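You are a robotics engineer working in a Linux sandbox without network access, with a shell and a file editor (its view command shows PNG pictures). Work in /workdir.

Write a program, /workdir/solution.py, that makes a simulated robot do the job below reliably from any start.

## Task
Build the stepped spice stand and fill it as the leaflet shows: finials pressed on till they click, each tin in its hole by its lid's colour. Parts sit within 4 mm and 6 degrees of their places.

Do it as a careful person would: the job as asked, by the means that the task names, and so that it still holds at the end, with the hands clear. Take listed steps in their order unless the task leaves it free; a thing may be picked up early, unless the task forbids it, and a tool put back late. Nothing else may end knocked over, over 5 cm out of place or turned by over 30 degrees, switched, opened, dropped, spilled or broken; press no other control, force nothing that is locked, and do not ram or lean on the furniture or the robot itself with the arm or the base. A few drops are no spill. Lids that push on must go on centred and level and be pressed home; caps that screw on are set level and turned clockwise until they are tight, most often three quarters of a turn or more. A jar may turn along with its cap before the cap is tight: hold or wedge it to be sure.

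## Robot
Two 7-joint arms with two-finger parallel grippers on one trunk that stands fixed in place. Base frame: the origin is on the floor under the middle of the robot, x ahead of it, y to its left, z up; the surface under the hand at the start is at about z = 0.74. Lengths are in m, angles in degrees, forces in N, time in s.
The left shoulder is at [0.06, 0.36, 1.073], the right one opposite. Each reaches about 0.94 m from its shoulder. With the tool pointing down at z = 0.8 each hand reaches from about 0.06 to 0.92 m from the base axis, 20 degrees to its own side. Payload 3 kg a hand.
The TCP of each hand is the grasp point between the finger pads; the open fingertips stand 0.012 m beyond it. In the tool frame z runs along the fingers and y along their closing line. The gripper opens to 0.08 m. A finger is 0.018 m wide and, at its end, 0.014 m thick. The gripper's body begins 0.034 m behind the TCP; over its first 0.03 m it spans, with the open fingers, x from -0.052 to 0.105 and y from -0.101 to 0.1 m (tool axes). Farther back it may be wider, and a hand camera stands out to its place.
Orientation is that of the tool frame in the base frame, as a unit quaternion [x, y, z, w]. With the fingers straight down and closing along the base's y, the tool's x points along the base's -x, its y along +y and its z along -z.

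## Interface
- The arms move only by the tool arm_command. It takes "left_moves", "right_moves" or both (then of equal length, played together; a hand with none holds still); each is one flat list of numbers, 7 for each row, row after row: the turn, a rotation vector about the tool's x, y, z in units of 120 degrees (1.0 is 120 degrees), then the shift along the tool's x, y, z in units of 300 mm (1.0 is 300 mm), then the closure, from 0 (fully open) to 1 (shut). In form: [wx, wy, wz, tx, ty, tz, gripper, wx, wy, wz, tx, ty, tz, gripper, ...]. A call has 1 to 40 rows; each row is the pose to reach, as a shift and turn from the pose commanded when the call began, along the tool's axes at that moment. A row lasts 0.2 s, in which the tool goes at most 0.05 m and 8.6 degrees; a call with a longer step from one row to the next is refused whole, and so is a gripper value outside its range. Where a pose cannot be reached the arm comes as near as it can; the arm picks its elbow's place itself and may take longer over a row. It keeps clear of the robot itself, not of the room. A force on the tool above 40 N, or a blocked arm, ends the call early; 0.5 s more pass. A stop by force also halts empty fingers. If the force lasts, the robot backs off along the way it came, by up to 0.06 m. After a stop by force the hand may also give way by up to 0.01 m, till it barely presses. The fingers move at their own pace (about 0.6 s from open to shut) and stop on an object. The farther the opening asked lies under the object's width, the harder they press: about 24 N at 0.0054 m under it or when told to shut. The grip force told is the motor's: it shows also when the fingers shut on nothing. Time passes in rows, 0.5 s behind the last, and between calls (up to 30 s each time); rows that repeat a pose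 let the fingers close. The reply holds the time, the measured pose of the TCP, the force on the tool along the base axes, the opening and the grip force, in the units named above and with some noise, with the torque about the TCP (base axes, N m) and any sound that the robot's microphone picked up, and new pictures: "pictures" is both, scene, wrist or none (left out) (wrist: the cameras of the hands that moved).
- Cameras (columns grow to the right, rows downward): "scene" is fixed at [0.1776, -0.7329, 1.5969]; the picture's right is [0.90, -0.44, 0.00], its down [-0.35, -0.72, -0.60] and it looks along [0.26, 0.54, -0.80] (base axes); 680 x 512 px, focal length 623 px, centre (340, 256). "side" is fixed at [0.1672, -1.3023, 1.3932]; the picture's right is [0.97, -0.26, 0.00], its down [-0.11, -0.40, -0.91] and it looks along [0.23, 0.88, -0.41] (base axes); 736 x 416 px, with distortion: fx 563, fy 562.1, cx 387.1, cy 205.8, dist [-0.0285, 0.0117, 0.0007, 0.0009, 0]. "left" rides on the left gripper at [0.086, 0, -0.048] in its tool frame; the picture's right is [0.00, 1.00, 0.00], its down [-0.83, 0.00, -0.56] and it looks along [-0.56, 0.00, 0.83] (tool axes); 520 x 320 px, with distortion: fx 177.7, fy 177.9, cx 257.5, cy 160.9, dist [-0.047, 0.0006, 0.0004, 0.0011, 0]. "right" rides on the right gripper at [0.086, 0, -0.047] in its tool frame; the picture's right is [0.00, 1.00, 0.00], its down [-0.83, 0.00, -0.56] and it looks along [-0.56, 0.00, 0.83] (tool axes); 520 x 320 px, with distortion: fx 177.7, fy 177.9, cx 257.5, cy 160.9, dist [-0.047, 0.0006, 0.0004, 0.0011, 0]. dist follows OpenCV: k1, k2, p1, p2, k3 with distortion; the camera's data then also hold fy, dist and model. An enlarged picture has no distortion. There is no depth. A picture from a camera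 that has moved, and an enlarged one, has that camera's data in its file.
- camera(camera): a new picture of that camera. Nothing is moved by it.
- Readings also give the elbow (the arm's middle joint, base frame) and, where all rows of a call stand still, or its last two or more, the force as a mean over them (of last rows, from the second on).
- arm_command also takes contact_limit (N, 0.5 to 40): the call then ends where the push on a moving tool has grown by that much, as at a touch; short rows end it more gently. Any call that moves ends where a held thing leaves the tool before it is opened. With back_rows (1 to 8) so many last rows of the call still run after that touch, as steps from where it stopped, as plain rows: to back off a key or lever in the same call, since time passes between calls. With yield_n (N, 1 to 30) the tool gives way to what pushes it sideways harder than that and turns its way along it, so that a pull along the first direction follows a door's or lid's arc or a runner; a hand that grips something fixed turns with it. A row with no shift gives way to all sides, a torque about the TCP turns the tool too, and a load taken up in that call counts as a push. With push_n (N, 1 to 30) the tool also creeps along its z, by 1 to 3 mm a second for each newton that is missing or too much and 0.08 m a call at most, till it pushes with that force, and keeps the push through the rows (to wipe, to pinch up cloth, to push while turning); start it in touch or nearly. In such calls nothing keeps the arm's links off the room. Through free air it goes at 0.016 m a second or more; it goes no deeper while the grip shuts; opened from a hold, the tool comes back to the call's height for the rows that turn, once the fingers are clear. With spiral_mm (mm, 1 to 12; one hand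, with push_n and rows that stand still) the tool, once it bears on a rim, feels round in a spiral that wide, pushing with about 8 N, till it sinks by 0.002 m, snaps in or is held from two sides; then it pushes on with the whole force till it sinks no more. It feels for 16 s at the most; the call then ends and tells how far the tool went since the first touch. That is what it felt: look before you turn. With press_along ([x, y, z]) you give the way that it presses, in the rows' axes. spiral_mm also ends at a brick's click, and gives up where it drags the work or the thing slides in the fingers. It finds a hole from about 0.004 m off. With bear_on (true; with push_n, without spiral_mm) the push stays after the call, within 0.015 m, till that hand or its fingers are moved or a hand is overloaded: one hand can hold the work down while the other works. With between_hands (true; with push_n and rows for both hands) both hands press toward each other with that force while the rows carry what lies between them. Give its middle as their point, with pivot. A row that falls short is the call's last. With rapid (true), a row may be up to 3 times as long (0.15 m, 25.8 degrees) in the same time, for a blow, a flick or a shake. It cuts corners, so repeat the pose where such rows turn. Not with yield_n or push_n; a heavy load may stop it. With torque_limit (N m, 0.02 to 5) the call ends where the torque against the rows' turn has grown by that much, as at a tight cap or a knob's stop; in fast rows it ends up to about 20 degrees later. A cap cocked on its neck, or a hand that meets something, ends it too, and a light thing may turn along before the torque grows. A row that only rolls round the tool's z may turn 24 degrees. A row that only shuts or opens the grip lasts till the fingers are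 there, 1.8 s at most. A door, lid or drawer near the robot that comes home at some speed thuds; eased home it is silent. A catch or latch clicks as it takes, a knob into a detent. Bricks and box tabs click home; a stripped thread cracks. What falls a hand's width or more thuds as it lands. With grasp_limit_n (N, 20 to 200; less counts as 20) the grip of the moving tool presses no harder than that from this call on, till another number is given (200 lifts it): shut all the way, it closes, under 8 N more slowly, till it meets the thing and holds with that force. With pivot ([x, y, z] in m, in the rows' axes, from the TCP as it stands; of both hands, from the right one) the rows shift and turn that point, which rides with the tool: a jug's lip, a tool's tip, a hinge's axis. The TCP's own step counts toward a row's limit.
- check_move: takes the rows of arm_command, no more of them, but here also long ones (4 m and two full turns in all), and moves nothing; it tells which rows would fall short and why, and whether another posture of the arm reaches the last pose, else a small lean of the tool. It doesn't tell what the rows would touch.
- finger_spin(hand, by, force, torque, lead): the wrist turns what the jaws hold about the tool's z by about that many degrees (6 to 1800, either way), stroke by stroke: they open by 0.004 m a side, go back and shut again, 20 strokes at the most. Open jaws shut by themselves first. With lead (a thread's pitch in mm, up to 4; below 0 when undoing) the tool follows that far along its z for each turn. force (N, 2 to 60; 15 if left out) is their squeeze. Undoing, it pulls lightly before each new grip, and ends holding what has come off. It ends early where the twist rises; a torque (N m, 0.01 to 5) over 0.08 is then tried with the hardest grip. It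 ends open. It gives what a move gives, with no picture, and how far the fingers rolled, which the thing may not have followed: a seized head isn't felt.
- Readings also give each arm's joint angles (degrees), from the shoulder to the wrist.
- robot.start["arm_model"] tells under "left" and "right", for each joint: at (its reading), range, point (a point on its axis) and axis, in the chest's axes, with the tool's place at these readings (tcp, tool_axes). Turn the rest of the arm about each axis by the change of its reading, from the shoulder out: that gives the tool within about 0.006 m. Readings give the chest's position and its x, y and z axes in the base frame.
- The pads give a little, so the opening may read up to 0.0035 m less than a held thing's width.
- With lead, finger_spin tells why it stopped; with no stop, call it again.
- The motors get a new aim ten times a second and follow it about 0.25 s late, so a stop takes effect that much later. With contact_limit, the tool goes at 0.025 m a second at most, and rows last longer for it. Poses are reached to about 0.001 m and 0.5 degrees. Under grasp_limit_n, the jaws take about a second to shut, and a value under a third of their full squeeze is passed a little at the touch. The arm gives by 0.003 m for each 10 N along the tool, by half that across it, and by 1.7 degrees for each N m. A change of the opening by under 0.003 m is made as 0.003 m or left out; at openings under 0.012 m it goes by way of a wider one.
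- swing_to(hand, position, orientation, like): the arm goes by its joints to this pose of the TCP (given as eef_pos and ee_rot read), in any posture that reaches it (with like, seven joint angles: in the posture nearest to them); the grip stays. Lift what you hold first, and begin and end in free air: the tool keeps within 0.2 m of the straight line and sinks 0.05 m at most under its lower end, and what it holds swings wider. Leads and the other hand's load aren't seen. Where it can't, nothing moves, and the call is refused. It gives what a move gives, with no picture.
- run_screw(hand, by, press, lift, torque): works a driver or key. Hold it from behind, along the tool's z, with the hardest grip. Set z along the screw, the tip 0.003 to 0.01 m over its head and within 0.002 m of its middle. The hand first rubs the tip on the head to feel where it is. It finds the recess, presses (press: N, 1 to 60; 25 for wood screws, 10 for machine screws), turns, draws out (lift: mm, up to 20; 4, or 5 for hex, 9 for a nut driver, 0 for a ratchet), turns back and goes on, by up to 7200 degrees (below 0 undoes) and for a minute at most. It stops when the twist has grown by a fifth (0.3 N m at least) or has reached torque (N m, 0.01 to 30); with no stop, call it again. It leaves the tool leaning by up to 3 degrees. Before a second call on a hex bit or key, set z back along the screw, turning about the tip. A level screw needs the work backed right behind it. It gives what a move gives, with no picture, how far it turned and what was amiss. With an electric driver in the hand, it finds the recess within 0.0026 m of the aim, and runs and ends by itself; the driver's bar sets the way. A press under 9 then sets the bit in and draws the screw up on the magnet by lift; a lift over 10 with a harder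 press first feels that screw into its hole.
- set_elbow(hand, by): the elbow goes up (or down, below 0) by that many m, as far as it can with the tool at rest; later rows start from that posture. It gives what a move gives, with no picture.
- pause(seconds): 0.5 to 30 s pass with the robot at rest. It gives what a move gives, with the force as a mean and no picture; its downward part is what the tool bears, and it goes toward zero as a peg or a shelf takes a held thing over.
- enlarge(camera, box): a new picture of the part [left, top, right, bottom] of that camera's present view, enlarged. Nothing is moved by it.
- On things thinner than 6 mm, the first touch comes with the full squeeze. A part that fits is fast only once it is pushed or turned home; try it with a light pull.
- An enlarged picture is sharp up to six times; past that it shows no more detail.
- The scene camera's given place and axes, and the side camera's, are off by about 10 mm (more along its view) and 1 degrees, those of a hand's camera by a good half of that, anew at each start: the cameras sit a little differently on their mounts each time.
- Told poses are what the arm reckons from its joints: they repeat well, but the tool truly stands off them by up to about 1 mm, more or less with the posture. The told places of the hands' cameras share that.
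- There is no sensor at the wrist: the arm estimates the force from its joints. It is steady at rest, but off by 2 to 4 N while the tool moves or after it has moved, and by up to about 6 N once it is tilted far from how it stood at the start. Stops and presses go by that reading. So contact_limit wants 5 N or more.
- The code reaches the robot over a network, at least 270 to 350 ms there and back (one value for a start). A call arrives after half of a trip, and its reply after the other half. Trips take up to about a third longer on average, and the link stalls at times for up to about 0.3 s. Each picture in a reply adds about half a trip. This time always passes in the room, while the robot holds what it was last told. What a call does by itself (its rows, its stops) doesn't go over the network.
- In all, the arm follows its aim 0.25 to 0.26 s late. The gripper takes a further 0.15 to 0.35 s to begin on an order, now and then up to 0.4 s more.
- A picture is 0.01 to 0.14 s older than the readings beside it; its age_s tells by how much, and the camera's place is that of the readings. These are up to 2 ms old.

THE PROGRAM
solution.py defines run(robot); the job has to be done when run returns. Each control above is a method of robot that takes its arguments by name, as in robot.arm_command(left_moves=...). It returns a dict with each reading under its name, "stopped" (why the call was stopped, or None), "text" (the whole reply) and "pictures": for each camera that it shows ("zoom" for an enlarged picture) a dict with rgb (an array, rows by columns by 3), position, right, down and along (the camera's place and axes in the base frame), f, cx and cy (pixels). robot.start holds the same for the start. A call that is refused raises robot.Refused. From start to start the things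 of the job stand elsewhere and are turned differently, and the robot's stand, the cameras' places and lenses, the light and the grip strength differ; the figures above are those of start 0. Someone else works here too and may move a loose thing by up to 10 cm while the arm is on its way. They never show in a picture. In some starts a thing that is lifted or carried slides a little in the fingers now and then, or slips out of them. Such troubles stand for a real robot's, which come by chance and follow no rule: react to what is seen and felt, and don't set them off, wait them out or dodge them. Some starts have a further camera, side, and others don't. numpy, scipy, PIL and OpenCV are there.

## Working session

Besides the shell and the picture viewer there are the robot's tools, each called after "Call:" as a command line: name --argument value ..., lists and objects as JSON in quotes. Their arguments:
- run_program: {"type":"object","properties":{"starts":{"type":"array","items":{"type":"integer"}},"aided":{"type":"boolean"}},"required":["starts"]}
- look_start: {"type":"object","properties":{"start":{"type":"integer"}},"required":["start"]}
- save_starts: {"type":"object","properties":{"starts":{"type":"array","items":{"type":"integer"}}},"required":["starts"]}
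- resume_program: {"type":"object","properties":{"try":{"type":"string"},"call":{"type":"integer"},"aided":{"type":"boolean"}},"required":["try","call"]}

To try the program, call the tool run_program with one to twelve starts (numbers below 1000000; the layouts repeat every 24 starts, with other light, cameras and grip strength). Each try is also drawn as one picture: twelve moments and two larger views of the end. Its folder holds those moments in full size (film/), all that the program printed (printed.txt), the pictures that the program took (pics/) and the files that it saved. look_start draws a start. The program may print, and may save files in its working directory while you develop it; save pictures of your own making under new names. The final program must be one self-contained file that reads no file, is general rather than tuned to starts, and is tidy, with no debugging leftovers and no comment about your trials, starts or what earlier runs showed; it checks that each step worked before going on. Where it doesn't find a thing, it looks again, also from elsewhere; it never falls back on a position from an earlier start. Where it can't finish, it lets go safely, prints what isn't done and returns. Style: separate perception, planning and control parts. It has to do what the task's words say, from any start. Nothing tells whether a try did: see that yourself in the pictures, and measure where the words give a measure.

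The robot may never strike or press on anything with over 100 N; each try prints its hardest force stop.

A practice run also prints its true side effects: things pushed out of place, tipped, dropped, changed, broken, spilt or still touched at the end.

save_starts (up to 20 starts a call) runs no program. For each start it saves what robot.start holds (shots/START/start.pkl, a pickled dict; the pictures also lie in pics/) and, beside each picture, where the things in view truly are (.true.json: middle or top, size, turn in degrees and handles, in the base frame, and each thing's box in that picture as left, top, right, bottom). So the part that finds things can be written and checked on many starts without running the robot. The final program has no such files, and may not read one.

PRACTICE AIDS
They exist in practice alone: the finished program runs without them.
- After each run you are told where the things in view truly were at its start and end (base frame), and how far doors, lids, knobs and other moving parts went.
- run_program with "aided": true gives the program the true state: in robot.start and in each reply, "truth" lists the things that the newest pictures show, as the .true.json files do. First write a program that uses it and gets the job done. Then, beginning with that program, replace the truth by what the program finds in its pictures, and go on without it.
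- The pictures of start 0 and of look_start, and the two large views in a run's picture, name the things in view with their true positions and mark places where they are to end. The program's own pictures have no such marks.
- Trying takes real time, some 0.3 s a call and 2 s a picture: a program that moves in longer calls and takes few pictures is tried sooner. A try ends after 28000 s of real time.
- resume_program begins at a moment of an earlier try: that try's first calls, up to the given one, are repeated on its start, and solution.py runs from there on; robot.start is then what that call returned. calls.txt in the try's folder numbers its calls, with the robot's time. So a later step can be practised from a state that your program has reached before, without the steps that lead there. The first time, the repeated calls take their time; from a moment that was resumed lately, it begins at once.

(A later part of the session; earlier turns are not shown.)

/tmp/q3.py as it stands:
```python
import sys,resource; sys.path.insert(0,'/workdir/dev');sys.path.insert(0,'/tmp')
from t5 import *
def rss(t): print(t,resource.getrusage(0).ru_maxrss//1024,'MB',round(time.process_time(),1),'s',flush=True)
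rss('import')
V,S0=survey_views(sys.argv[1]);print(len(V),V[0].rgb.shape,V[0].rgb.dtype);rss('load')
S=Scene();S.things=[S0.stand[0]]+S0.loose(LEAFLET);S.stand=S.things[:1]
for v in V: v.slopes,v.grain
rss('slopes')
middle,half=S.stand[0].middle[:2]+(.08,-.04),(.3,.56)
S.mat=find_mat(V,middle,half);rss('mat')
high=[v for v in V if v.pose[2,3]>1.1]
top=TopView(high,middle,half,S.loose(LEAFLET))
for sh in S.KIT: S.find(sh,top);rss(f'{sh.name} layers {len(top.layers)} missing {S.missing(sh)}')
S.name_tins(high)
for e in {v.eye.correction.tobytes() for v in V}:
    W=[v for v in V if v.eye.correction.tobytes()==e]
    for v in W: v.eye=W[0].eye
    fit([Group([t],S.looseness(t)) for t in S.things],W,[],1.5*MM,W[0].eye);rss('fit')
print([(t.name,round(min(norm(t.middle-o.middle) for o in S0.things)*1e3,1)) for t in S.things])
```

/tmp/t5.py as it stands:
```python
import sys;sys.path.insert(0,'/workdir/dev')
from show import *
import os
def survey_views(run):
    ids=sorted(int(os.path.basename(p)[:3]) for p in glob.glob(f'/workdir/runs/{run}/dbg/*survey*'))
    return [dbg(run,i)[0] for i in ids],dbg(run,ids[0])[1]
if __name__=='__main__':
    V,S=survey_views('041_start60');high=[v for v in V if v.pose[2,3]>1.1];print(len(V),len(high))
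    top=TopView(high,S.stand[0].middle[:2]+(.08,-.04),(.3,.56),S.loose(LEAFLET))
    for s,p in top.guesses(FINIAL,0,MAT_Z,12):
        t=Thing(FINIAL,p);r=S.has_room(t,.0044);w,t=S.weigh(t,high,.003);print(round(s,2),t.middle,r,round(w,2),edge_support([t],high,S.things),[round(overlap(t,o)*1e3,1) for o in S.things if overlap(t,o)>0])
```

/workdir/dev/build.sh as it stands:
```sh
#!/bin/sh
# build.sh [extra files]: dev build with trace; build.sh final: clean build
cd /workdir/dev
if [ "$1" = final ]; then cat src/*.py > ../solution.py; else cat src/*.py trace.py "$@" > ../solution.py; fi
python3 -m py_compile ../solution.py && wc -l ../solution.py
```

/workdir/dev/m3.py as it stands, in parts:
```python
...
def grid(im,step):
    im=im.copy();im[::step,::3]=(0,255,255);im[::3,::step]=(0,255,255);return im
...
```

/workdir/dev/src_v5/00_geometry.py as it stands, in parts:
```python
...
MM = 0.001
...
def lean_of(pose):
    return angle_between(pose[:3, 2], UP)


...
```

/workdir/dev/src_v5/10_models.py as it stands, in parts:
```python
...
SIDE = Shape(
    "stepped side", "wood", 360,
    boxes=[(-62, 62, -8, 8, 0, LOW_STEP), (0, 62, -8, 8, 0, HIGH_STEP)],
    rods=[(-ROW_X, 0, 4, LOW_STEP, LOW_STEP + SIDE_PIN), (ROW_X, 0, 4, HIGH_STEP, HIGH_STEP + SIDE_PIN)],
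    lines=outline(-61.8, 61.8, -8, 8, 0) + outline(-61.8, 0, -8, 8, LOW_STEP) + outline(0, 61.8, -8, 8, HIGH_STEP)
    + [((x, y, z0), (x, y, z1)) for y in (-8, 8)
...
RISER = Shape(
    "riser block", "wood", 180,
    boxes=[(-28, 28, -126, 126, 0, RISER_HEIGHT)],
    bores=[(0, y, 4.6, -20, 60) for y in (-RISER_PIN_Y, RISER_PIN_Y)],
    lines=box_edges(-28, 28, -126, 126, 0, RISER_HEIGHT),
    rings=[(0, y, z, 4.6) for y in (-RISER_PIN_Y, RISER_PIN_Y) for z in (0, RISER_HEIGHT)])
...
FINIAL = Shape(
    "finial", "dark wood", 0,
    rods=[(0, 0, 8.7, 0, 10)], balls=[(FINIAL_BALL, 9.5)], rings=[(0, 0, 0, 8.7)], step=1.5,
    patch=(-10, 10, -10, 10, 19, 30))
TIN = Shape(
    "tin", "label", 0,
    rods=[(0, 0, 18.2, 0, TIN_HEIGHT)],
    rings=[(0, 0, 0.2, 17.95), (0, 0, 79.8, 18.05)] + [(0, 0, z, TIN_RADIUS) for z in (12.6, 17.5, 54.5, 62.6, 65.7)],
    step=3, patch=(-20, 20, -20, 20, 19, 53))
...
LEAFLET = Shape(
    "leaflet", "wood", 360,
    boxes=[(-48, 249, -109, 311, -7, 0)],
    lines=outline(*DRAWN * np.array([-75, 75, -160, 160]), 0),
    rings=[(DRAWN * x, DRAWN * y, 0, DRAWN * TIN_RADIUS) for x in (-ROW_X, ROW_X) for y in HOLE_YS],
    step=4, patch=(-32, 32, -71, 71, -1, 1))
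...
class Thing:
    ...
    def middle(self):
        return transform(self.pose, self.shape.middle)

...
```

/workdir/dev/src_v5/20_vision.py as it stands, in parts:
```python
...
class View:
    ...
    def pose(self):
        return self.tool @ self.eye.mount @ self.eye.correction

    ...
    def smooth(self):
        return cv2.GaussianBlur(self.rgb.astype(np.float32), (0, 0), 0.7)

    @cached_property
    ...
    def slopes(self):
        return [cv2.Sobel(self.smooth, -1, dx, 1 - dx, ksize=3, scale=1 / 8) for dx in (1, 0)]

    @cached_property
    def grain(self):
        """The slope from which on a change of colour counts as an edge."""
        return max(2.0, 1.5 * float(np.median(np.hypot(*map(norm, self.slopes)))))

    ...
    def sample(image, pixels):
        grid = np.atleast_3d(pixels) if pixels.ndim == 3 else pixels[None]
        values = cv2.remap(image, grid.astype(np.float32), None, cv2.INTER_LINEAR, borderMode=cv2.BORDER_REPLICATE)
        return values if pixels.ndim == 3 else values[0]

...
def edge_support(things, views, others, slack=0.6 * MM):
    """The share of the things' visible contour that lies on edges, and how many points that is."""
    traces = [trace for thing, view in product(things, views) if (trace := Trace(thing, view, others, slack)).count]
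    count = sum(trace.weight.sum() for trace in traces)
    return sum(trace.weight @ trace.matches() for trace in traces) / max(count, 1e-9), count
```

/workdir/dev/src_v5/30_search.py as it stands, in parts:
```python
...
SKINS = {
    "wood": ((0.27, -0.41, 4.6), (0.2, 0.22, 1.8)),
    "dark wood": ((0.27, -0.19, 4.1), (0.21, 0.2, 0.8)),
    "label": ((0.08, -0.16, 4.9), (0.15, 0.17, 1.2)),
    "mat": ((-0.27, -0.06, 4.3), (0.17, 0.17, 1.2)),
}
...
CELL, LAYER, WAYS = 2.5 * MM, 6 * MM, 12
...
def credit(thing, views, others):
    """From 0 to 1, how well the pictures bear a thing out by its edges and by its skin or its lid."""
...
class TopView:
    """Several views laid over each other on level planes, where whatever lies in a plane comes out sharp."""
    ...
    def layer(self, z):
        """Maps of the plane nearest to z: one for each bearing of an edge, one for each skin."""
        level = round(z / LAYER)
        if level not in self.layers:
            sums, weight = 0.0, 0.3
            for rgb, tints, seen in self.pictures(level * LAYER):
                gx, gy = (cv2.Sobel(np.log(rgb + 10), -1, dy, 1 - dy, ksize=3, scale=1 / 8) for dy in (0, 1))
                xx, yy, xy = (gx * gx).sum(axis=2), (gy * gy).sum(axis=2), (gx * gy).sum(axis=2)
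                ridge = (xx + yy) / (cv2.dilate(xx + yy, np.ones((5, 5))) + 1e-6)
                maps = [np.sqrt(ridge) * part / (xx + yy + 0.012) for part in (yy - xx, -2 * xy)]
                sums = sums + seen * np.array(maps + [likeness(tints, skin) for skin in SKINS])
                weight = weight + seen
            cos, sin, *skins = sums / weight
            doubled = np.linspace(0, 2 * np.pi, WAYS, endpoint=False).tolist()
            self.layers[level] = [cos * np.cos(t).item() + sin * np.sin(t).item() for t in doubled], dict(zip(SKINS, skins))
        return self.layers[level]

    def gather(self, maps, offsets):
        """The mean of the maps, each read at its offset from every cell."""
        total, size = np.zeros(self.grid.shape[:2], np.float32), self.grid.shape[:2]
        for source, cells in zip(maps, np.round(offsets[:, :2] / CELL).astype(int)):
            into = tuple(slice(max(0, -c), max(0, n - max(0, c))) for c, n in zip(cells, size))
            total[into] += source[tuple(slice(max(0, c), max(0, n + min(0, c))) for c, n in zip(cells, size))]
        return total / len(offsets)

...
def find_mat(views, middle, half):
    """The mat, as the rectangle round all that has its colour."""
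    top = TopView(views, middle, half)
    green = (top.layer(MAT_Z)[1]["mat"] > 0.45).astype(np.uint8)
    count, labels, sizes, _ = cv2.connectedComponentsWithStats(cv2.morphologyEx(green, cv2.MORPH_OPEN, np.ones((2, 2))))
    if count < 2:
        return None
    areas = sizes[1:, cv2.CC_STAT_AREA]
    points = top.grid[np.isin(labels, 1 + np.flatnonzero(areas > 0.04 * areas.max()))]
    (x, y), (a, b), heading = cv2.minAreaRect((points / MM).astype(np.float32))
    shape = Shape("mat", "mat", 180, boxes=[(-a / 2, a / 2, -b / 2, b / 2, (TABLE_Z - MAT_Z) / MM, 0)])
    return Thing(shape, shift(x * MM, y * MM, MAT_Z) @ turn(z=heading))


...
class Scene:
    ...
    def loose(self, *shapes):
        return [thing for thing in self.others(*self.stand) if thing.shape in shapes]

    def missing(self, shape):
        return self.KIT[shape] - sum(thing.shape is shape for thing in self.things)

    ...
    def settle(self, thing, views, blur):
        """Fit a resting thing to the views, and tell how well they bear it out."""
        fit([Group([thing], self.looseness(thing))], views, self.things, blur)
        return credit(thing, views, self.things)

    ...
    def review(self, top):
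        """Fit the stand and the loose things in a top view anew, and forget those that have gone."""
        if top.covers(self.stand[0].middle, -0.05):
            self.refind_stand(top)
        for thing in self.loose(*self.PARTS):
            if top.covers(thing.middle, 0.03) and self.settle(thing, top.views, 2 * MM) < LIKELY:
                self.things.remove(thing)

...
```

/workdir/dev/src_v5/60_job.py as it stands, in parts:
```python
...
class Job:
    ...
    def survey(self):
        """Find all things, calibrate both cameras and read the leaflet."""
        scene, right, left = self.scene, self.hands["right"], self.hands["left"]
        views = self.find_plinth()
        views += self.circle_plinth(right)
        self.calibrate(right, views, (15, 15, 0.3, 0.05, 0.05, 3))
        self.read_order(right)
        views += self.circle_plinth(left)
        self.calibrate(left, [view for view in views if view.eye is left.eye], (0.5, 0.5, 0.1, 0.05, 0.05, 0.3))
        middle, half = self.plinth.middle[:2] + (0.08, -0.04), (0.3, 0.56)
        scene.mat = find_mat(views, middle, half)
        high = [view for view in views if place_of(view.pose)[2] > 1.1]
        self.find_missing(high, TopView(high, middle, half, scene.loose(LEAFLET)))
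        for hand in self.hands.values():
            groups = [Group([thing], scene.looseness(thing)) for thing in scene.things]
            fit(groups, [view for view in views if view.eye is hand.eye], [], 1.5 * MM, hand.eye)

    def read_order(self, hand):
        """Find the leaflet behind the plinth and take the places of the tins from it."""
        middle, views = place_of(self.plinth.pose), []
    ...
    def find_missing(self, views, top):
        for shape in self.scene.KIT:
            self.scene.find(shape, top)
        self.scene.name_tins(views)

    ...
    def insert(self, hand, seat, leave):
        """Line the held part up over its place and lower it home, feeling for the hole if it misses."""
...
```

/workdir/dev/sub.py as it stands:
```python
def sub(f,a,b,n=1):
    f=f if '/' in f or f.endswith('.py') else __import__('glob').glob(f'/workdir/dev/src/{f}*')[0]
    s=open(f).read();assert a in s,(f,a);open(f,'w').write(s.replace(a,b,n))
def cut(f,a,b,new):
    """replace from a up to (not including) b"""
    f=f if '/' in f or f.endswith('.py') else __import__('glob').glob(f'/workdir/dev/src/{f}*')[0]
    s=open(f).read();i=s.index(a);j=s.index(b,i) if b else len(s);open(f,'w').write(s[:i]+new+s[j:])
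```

```bash
cd /workdir/dev; export OMP_NUM_THREADS=1; cat > /tmp/e.py <<'E'
import sys; sys.path.insert(0,'/workdir/dev')
from sub import *
sub('20','''        return cv2.GaussianBlur(self.rgb.astype(np.float32), (0, 0), 0.7)
''','''        return cv2.GaussianBlur(self.rgb, (0, 0), 0.7)
''')
sub('20','''        return [cv2.Sobel(self.smooth, -1, dx, 1 - dx, ksize=3, scale=1 / 8) for dx in (1, 0)]
''','''        """The change of colour from column to column and from row to row, in 64ths."""
        smooth = cv2.GaussianBlur(np.float32(self.rgb), (0, 0), 0.7)
        return [np.int16(cv2.Sobel(smooth, -1, dx, 1 - dx, ksize=3, scale=8)) for dx in (1, 0)]
''')
sub('20','max(2.0, 1.5 * float(','max(128.0, 1.5 * float(')
sub('20','''        return values if pixels.ndim == 3 else values[0]''','''        return np.float32(values if pixels.ndim == 3 else values[0])''')
sub('30','''one for each bearing of an edge, one for each skin."""''','''one for each bearing of an edge, one for each skin, all in per cent."""''')
sub('30','''            cos, sin, *skins = sums / weight
            doubled = np.linspace(0, 2 * np.pi, WAYS, endpoint=False).tolist()
            self.layers[level] = [cos * np.cos(t).item() + sin * np.sin(t).item() for t in doubled], dict(zip(SKINS, skins))
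''','''            cos, sin, *skins = 100 * sums / weight
            edges = [cos * np.cos(t) + sin * np.sin(t) for t in np.arange(WAYS) * 2 * np.pi / WAYS]
            self.layers[level] = np.round(edges).astype(np.int8), dict(zip(SKINS, np.round(skins).astype(np.int8)))
''')
sub('30','''        total, size = np.zeros(self.grid.shape[:2], np.float32), self.grid.shape[:2]''','''        total, size = np.zeros(self.grid.shape[:2], np.int16), self.grid.shape[:2]''')
sub('30','''        return total / len(offsets)''','''        return total / np.float32(100 * len(offsets))''')
sub('30','["mat"] > 0.45)','["mat"] > 45)')
sub('30','''            edges = [cos * np.cos(t) + sin * np.sin(t) for t in np.arange(WAYS) * 2 * np.pi / WAYS]
            self.layers[level] = np.round(edges).astype(np.int8), dict(zip(SKINS, np.round(skins).astype(np.int8)))
''','''            edges = [np.int8(np.round(cos * np.cos(t) + sin * np.sin(t))) for t in np.arange(WAYS) * 2 * np.pi / WAYS]
            self.layers[level] = edges, dict(zip(SKINS, np.int8(np.round(skins))))
''')
E
python3 /tmp/e.py; python3 /tmp/q3.py 042_start68
```

```text
import 94 MB 0.3 s
19 (321, 520, 3) uint8
load 106 MB 0.4 s
slopes 156 MB 0.7 s
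mat 199 MB 1.3 s
plinth layers 0 missing 0 199 MB 1.3 s
leaflet layers 0 missing 0 199 MB 1.3 s
holed rail layers 2 missing 0 211 MB 4.8 s
stepped side layers 10 missing 0 217 MB 8.1 s
riser block layers 12 missing 0 223 MB 9.4 s
tin layers 17 missing 0 229 MB 18.4 s
finial layers 17 missing 0 229 MB 20.7 s
fit 229 MB 22.8 s
fit 229 MB 24.5 s
[('plinth', np.float64(0.0)), ('leaflet', np.float64(0.0)), ('holed rail', np.float64(0.1)), ('holed rail', np.float64(0.1)), ('stepped side', np.float64(0.2)), ('stepped side', np.float64(0.1)), ('riser block', np.float64(0.2)), ('orange tin', np.float64(0.1)), ('red tin', np.float64(0.1)), ('purple tin', np.float64(0.1)), ('black tin', np.float64(0.1)), ('teal tin', np.float64(0.1)), ('blue tin', np.float64(0.1)), ('brown tin', np.float64(0.1)), ('green tin', np.float64(0.1)), ('white tin', np.float64(0.1)), ('yellow tin', np.float64(0.1)), ('finial', np.float64(0.2)), ('finial', np.float64(0.2)), ('finial', np.float64(0.3)), ('finial', np.float64(9.6))]
```

```bash
cd /workdir/dev; export OMP_NUM_THREADS=1; cat > /tmp/q5.py <<'E'
import sys; sys.path.insert(0,'/workdir/dev');sys.path.insert(0,'/tmp')
from t5 import *
for d in sorted(sum((glob.glob('/workdir/runs/'+p) for p in ('031*','033*','041*','042*')),[])):
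    if not glob.glob(d+'/dbg/*survey*'): continue
    run=os.path.basename(d);V,S=survey_views(run);high=[v for v in V if v.pose[2,3]>1.1]
    L=sorted((round(float(credit(t,high,S.things)),2),t.name,round(lean_of(t.pose))) for t in S.loose(*S.PARTS))
    print(run,L[:3],{sh.name:S.missing(sh) for sh in S.KIT if S.missing(sh)} or '')
E
python3 /tmp/q5.py
```

```text
031_start29 [(0.45, 'stepped side', 0), (0.48, 'finial', 0), (0.49, 'finial', 0)] 
031_start30 [(0.64, 'yellow tin', 90), (0.66, 'teal tin', 0), (0.67, 'finial', 0)] 
031_start39 [(0.51, 'finial', 0), (0.64, 'white tin', 90), (0.65, 'teal tin', 0)] 
031_start40 [(0.42, 'finial', 0), (0.69, 'purple tin', 0), (0.71, 'finial', 0)] 
031_start41 [(0.58, 'stepped side', 0), (0.64, 'white tin', 0), (0.68, 'teal tin', 0)] 
031_start42 [(0.66, 'finial', 0), (0.68, 'stepped side', 0), (0.69, 'black tin', 0)] 
031_start44 [(0.63, 'stepped side', 0), (0.69, 'green tin', 0), (0.69, 'white tin', 0)] 
031_start46 [(0.63, 'finial', 0), (0.65, 'white tin', 0), (0.72, 'green tin', 0)] 
033_start29 [(0.37, 'finial', 0), (0.44, 'finial', 0), (0.51, 'stepped side', 0)] 
033_start41 [(0.55, 'finial', 0), (0.55, 'stepped side', 0), (0.64, 'finial', 0)] 
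033_start48 [(0.69, 'purple tin', 0), (0.7, 'blue tin', 0), (0.71, 'green tin', 0)] 
033_start49 [(0.33, 'stepped side', 0), (0.38, 'stepped side', 1), (0.43, 'finial', 0)] 
033_start50 [(0.52, 'stepped side', 0), (0.53, 'finial', 0), (0.56, 'finial', 0)] 
033_start51 [(0.66, 'purple tin', 0), (0.67, 'finial', 0), (0.69, 'teal tin', 0)] 
033_start52 [(0.6, 'stepped side', 0), (0.73, 'brown tin', 0), (0.73, 'teal tin', 0)] 
033_start53 [(0.59, 'finial', 0), (0.7, 'stepped side', 0), (0.71, 'finial', 0)] 
033_start54 [(0.62, 'black tin', 0), (0.62, 'finial', 0), (0.64, 'blue tin', 0)] 
033_start55 [(0.31, 'finial', 0), (0.34, 'finial', 0), (0.37, 'finial', 0)] 
041_start56 [(0.4, 'finial', 0), (0.42, 'finial', 0), (0.43, 'finial', 0)] 
041_start57 [(0.51, 'finial', 0), (0.51, 'finial', 0), (0.72, 'green tin', 0)] 
041_start59 [(0.61, 'teal tin', 0), (0.63, 'white tin', 90), (0.68, 'green tin', 0)] 
041_start60 [(0.43, 'finial', 0), (0.47, 'finial', 0), (0.49, 'stepped side', 0)] {'finial': 1}
041_start61 [(0.66, 'finial', 0), (0.73, 'purple tin', 0), (0.75, 'brown tin', 0)] 
041_start62 [(0.57, 'white tin', 0), (0.62, 'teal tin', 0), (0.64, 'green tin', 0)] 
041_start63 [(0.53, 'white tin', 90), (0.66, 'teal tin', 0), (0.68, 'brown tin', 0)] 
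041_start64 [(0.65, 'finial', 0), (0.66, 'green tin', 0), (0.69, 'blue tin', 0)] 
041_start67 [(0.34, 'finial', 0), (0.55, 'white tin', 90), (0.64, 'green tin', 0)] 
042_start60 [(0.47, 'stepped side', 0), (0.52, 'finial', 0), (0.53, 'finial', 0)] 
042_start68 [(0.33, 'finial', 72), (0.5, 'stepped side', 0), (0.65, 'yellow tin', 0)] 
042_start71 [(0.27, 'stepped side', 0), (0.69, 'yellow tin', 90), (0.7, 'white tin', 0)] 
042_start73 [(0.61, 'finial', 0), (0.66, 'stepped side', 0), (0.67, 'black tin', 0)] 
```

```bash
cd /workdir/dev; export OMP_NUM_THREADS=1; cat > /tmp/q6.py <<'E'
import sys; sys.path.insert(0,'/workdir/dev');sys.path.insert(0,'/tmp')
from t5 import *
for run in ('033_start55','041_start56','042_start71','033_start49','041_start60'):
    V,S=survey_views(run);high=[v for v in V if v.pose[2,3]>1.1]
    R=[v for v in high if np.allclose(v.eye.correction,V[0].eye.correction)];L=[v for v in high if v not in R]
    print(run,len(R),len(L))
    for t in S.loose(FINIAL,SIDE,RISER)+S.loose(TIN)[:3]:
        p=t.pose.copy();o=[]
        for W in (R,L,high):
            t.pose=p.copy();c=S.settle(t,W,.002);o.append(f'{c:.2f} n{edge_support([t],W,S.things)[1]:4.0f} {((t.pose-p)[:3,3]*1e3).round(1)}')
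        t.pose=p;print(f'   {t.name:14}',(t.middle*1e3).round(),*o,sep=' | ')
E
python3 /tmp/q6.py
```

```text
033_start55 7 4
   stepped side   | [ 422. -304.  799.] | 0.86 n 578 [ 1.4 -1.1  0.8] | 0.00 n   0 [0. 0. 0.] | 0.86 n 578 [ 1.4 -1.1  0.8]
   stepped side   | [ 426. -354.  800.] | 0.89 n 592 [ 0.7 -1.1 -0. ] | 0.00 n   0 [0. 0. 0.] | 0.89 n 592 [ 0.7 -1.1 -0. ]
   riser block    | [ 540. -483.  770.] | 0.92 n 946 [ 0.  -0.  -0.1] | 0.00 n   0 [0. 0. 0.] | 0.92 n 946 [ 0.  -0.  -0.1]
   finial         | [ 594. -272.  764.] | 0.87 n  59 [ 2.1 -1.3  0.2] | 0.09 n   1 [-0.  0.  0.] | 0.87 n  59 [ 2.1 -1.3  0.2]
   finial         | [ 587. -332.  764.] | 0.87 n  62 [ 2.3 -1.6  0.1] | 0.00 n   0 [0. 0. 0.] | 0.87 n  62 [ 2.3 -1.6  0.1]
   finial         | [ 676. -279.  764.] | 0.84 n 107 [ 2.3 -1.8  0.5] | 0.00 n   0 [0. 0. 0.] | 0.84 n 107 [ 2.3 -1.8  0.5]
   finial         | [ 677. -368.  765.] | 0.84 n 111 [ 1.8 -2.3  0.4] | 0.00 n   0 [0. 0. 0.] | 0.84 n 111 [ 1.8 -2.3  0.4]
   orange tin     | [491. 113. 792.] | 0.83 n 115 [ 2.   1.5 -0.1] | 0.72 n 661 [ 0.  -0.1 -0.1] | 0.72 n 775 [ 0.1 -0.1 -0.1]
   red tin        | [487. 180. 792.] | 0.78 n 109 [ 2.1  1.3 -0.1] | 0.69 n 662 [-0.   0.1 -0.1] | 0.68 n 771 [0.1 0.1 0.1]
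   yellow tin     | [654. 175. 792.] | 0.81 n 110 [ 3.4  1.2 -0.1] | 0.73 n 352 [ 0.1 -0.  -0.2] | 0.72 n 462 [ 0.4 -0.1 -0.3]
041_start56 7 4
   stepped side   | [ 421. -291.  799.] | 0.80 n 573 [-1.3  1.3 -0.4] | 0.00 n   0 [0. 0. 0.] | 0.80 n 573 [-1.3  1.3 -0.4]
   stepped side   | [ 423. -341.  799.] | 0.85 n 565 [-1.2  0.8  0.1] | 0.00 n   0 [0. 0. 0.] | 0.85 n 565 [-1.2  0.8  0.1]
   riser block    | [ 504. -495.  766.] | 0.87 n 899 [ 0. -0.  0.] | 0.00 n   0 [0. 0. 0.] | 0.87 n 899 [ 0. -0.  0.]
   finial         | [ 550. -272.  763.] | 0.85 n  98 [-1.2  1.  -0.2] | 0.00 n   0 [0. 0. 0.] | 0.85 n  99 [-1.3  0.9 -0.1]
   finial         | [ 571. -362.  763.] | 0.83 n  91 [-0.4  2.3 -0.2] | 0.00 n   0 [0. 0. 0.] | 0.83 n  91 [-0.4  2.3 -0.2]
   finial         | [ 677. -291.  763.] | 0.75 n 107 [-1.5  1.1 -0.2] | 0.00 n   0 [0. 0. 0.] | 0.75 n 107 [-1.5  1.1 -0.2]
   finial         | [ 674. -387.  763.] | 0.80 n 108 [-1.7  2.  -0.2] | 0.00 n   0 [0. 0. 0.] | 0.80 n 108 [-1.7  2.  -0.2]
   orange tin     | [502. 125. 792.] | 0.73 n 114 [-0.9  1.4 -0.1] | 0.77 n 660 [ 0.  -0.1 -0.2] | 0.75 n 774 [-0.   0.1 -0.1]
   red tin        | [489. 213. 791.] | 0.71 n 125 [-1.2  1.1 -0.2] | 0.75 n 664 [-0.  0. -0.] | 0.74 n 789 [-0.1  0.1  0.1]
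   blue tin       | [349. 222. 791.] | 0.70 n 144 [-0.7  1.4 -0.3] | 0.76 n 370 [-0.  -0.1  0.1] | 0.72 n 514 [-0.   0.   0.2]
042_start71 7 4
   stepped side   | [ 373. -398.  799.] | 0.83 n 602 [-0.   1.2  0.8] | 0.00 n   0 [0. 0. 0.] | 0.83 n 602 [-0.   1.2  0.8]
   stepped side   | [ 376. -445.  800.] | 0.84 n 613 [-1.1 -1.8  0.2] | 0.00 n   0 [0. 0. 0.] | 0.84 n 613 [-1.1 -1.8  0.2]
   riser block    | [ 463. -524.  770.] | 0.93 n 883 [-0.  0. -0.] | 0.00 n   0 [0. 0. 0.] | 0.93 n 883 [-0.  0. -0.]
   finial         | [ 463. -395.  764.] | 0.84 n 101 [0.  0.8 0.2] | 0.00 n   0 [0. 0. 0.] | 0.84 n 101 [0.  0.8 0.2]
   finial         | [ 530. -465.  765.] | 0.78 n  80 [-0.1  0.9  0. ] | 0.00 n   0 [0. 0. 0.] | 0.78 n  80 [-0.1  0.9  0. ]
   finial         | [ 591. -396.  765.] | 0.87 n 108 [0.1 0.9 0. ] | 0.00 n   0 [0. 0. 0.] | 0.87 n 108 [0.1 0.9 0. ]
   finial         | [ 628. -446.  765.] | 0.78 n 111 [ 0.   0.8 -0.2] | 0.00 n   0 [0. 0. 0.] | 0.78 n 111 [ 0.   0.8 -0.2]
   orange tin     | [450.  18. 793.] | 0.87 n 107 [ 0.3  1.1 -0.1] | 0.79 n 664 [ 0.  -0.1  0.1] | 0.80 n 772 [0.  0.  0.3]
   blue tin       | [312.  80. 793.] | 0.73 n 140 [-0.1  1.5 -0.2] | 0.75 n 355 [ 0.   0.  -0.1] | 0.72 n 495 [0.1 0.2 0.4]
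   red tin        | [448.  85. 793.] | 0.67 n 117 [-0.   1.5 -0.1] | 0.75 n 654 [0.  0.1 0.1] | 0.74 n 772 [0.  0.2 0.2]
033_start49 7 4
   stepped side   | [ 442. -299.  800.] | 0.87 n 551 [-1.4 -1.8  0.2] | 0.00 n   0 [0. 0. 0.] | 0.87 n 551 [-1.4 -1.8  0.2]
   stepped side   | [ 442. -249.  799.] | 0.82 n 531 [-0.8 -1.5  0.5] | 0.00 n   0 [0. 0. 0.] | 0.82 n 531 [-0.8 -1.5  0.5]
   riser block    | [ 502. -451.  769.] | 0.90 n 915 [-0.  -0.  -0.1] | 0.00 n   0 [0. 0. 0.] | 0.90 n 915 [-0.  -0.  -0.1]
   finial         | [ 546. -291.  764.] | 0.93 n  95 [-0.8 -0.3 -0. ] | 0.00 n   0 [0. 0. 0.] | 0.93 n  95 [-0.8 -0.3 -0. ]
   finial         | [ 589. -329.  764.] | 0.86 n  96 [-0.7 -0.4  0. ] | 0.00 n   0 [0. 0. 0.] | 0.86 n  96 [-0.7 -0.4  0. ]
   finial         | [ 654. -335.  764.] | 0.92 n 104 [-1.3 -0.2 -0. ] | 0.00 n   0 [0. 0. 0.] | 0.92 n 104 [-1.3 -0.2 -0. ]
   finial         | [ 671. -232.  764.] | 0.83 n 109 [-0.6 -2.  -0. ] | 0.00 n   0 [0. 0. 0.] | 0.83 n 109 [-0.6 -2.  -0. ]
   orange tin     | [538. 190. 792.] | 0.78 n 118 [-0.1 -1.6 -0.3] | 0.75 n 671 [-0.  -0.  -0.2] | 0.73 n 789 [ 0.  -0.1 -0.5]
   red tin        | [534. 255. 792.] | 0.77 n 102 [-0.2 -2.3 -0.2] | 0.76 n 683 [-0.  -0.   0.1] | 0.75 n 786 [ 0.  -0.  -0.1]
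   brown tin      | [455. 247. 791.] | 0.73 n 128 [ 0.2 -1.7 -0.2] | 0.75 n 337 [-0.1 -0.1 -0.2] | 0.73 n 465 [-0.  -0.2 -0.6]
041_start60 7 4
   stepped side   | [ 394. -393.  799.] | 0.86 n 547 [-0.   0.1  0.2] | 0.00 n   0 [0. 0. 0.] | 0.86 n 547 [-0.   0.1  0.2]
   stepped side   | [ 397. -342.  799.] | 0.84 n 561 [-1.6 -1.  -0. ] | 0.00 n   0 [0. 0. 0.] | 0.84 n 561 [-1.6 -1.  -0. ]
   riser block    | [ 476. -475.  769.] | 0.95 n 895 [0. 0. 0.] | 0.00 n   0 [0. 0. 0.] | 0.95 n 895 [0. 0. 0.]
   finial         | [ 507. -350.  763.] | 0.82 n  98 [-1.5 -1.4  0.1] | 0.00 n   0 [0. 0. 0.] | 0.82 n  98 [-1.5 -1.4  0.1]
   finial         | [ 500. -399.  764.] | 0.88 n  97 [-0.1  0.  -0. ] | 0.00 n   0 [0. 0. 0.] | 0.88 n  97 [-0.1  0.  -0. ]
   finial         | [ 654. -354.  763.] | 0.81 n 109 [-1.  -2.  -0.1] | 0.00 n   0 [0. 0. 0.] | 0.81 n 109 [-1.  -2.  -0.1]
   red tin        | [503. 135. 792.] | 0.79 n 112 [-0.3 -0.7 -0.2] | 0.80 n 664 [-0.   0.   0.2] | 0.78 n 776 [ 0.  0. -0.]
   orange tin     | [503.  49. 792.] | 0.82 n 106 [-0.4 -1.7 -0.1] | 0.84 n 667 [-0.1 -0.2 -0.1] | 0.83 n 772 [-0.  -0.2 -0.2]
   blue tin       | [376. 194. 779.] | 0.72 n 131 [-0.1 -0.4 -0.2] | 0.81 n 340 [ 0.  -0.2  0.1] | 0.78 n 471 [ 0.  -0.1 -0.1]
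```

```bash
cd /workdir/dev; export OMP_NUM_THREADS=1; cat > /tmp/e.py <<'E'
import sys; sys.path.insert(0,'/workdir/dev')
from sub import *
sub('60','''        self.find_missing(high, TopView(high, middle, half, scene.loose(LEAFLET)))
''','''        top = TopView(high, middle, half, scene.loose(LEAFLET))
        self.find_missing(high, top)
''')
sub('60','''[], 1.5 * MM, hand.eye)

    def read_order''','''[], 1.5 * MM, hand.eye)
        scene.review(top)

    def read_order''')
E
python3 /tmp/e.py; cat > /tmp/q5.py <<'E'
import sys; sys.path.insert(0,'/workdir/dev');sys.path.insert(0,'/tmp')
from t5 import *
for d in sorted(sum((glob.glob('/workdir/runs/'+p) for p in ('031*','033*','041*','042*')),[])):
    if not glob.glob(d+'/dbg/*survey*'): continue
    run=os.path.basename(d);V,S=survey_views(run);high=[v for v in V if v.pose[2,3]>1.1];b=list(S.things);p=S.stand[0].pose.copy()
    S.review(TopView(high,S.stand[0].middle[:2]+(.08,-.04),(.3,.56),S.loose(LEAFLET)))
    L=sorted((round(float(credit(t,high,S.things)),2),t.name,round(lean_of(t.pose))) for t in S.loose(*S.PARTS))
    print(run,L[:3],[t.name for t in b if t not in S.things],((S.stand[0].pose-p)[:3,3]*1e3).round(1))
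E
python3 /tmp/q5.py
```

```text
031_start29 [(0.7, 'green tin', 1), (0.71, 'black tin', 0), (0.72, 'yellow tin', 0)] [] [0.3 0.6 0.6]
031_start30 [(0.63, 'yellow tin', 90), (0.66, 'white tin', 0), (0.67, 'teal tin', 0)] [] [0.5 0.2 0.4]
031_start39 [(0.64, 'white tin', 90), (0.67, 'green tin', 1), (0.71, 'blue tin', 1)] [] [ 0.2 -0.3 -0.1]
031_start40 [(0.71, 'purple tin', 0), (0.72, 'blue tin', 0), (0.73, 'green tin', 1)] [] [0.6 0.2 0.4]
031_start41 [(0.62, 'white tin', 0), (0.67, 'teal tin', 0), (0.68, 'green tin', 0)] [] [-0.4 -0.3 -0.4]
031_start42 [(0.7, 'black tin', 0), (0.71, 'green tin', 1), (0.71, 'teal tin', 0)] [] [-0.   0.1  0.4]
031_start44 [(0.7, 'green tin', 1), (0.71, 'teal tin', 0), (0.71, 'white tin', 0)] [] [-0.3 -0.1  0.1]
031_start46 [(0.66, 'white tin', 0), (0.73, 'green tin', 0), (0.74, 'blue tin', 0)] [] [ 0.2 -0.2  0.2]
033_start29 [(0.7, 'green tin', 1), (0.72, 'black tin', 0), (0.72, 'teal tin', 0)] [] [0.3 0.6 0.6]
033_start41 [(0.63, 'white tin', 0), (0.64, 'yellow tin', 90), (0.67, 'brown tin', 1)] [] [-0.5 -0.3 -0.2]
033_start48 [(0.71, 'green tin', 0), (0.71, 'purple tin', 1), (0.72, 'blue tin', 0)] [] [-0.2  0.3  0.3]
033_start49 [(0.66, 'white tin', 0), (0.71, 'green tin', 0), (0.71, 'teal tin', 0)] [] [-0.3 -1.1 -0.7]
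033_start50 [(0.67, 'black tin', 0), (0.69, 'purple tin', 1), (0.7, 'blue tin', 0)] [] [-0.6 -0.1  0.2]
033_start51 [(0.68, 'purple tin', 0), (0.69, 'finial', 0), (0.69, 'teal tin', 0)] [] [0.1 0.1 0.1]
033_start52 [(0.73, 'brown tin', 0), (0.73, 'teal tin', 0), (0.76, 'green tin', 1)] [] [ 0.1 -0.1 -0.1]
033_start53 [(0.74, 'green tin', 1), (0.75, 'purple tin', 0), (0.76, 'blue tin', 0)] [] [-0.5 -0.2 -0.1]
033_start54 [(0.64, 'blue tin', 0), (0.65, 'black tin', 0), (0.65, 'finial', 0)] [] [-0.4  0.2  0.5]
033_start55 [(0.58, 'white tin', 0), (0.62, 'teal tin', 1), (0.63, 'green tin', 0)] [] [ 0.9 -0.4  0.3]
041_start56 [(0.67, 'green tin', 1), (0.67, 'white tin', 0), (0.68, 'black tin', 0)] [] [-0.5  0.4  0. ]
041_start57 [(0.73, 'green tin', 1), (0.74, 'purple tin', 0), (0.75, 'teal tin', 0)] [] [-0.1  0.3  0.1]
041_start59 [(0.63, 'white tin', 90), (0.68, 'green tin', 1), (0.7, 'teal tin', 0)] [] [-0.2  0.3  0.7]
041_start60 [(0.74, 'green tin', 0), (0.74, 'teal tin', 0), (0.75, 'black tin', 0)] [] [-0.6 -0.4 -0.2]
041_start61 [(0.72, 'purple tin', 1), (0.75, 'brown tin', 0), (0.76, 'green tin', 0)] [] [ 0.1 -0.3 -0.5]
041_start62 [(0.57, 'white tin', 0), (0.62, 'teal tin', 0), (0.65, 'green tin', 1)] [] [ 0.3 -0.1  0.1]
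041_start63 [(0.53, 'white tin', 90), (0.66, 'brown tin', 0), (0.67, 'blue tin', 0)] [] [ 0.2 -0.4 -0.4]
041_start64 [(0.66, 'green tin', 1), (0.69, 'teal tin', 0), (0.7, 'blue tin', 1)] [] [0.2 0.2 0.2]
041_start67 [(0.55, 'white tin', 90), (0.65, 'green tin', 0), (0.68, 'brown tin', 0)] [] [0.2 0.1 0.1]
042_start60 [(0.72, 'black tin', 0), (0.73, 'teal tin', 0), (0.74, 'green tin', 0)] [] [-0.7 -0.4 -0.1]
042_start68 [(0.55, 'finial', 71), (0.65, 'yellow tin', 1), (0.66, 'green tin', 0)] [] [-0.1  0.   0.2]
042_start71 [(0.7, 'yellow tin', 90), (0.71, 'green tin', 1), (0.71, 'white tin', 0)] [] [0.1 0.5 0.6]
042_start73 [(0.67, 'black tin', 0), (0.67, 'green tin', 1), (0.68, 'white tin', 0)] [] [ 0.  -0.2  0.2]
```

```bash
cd /workdir/dev; ./build.sh; (for i in $(seq 1 40); do free -m | awk 'NR==2{print $3,$7}'; sleep 15; done > /tmp/mem.txt 2>&1 &) 
```

```text
2041 ../solution.py
```

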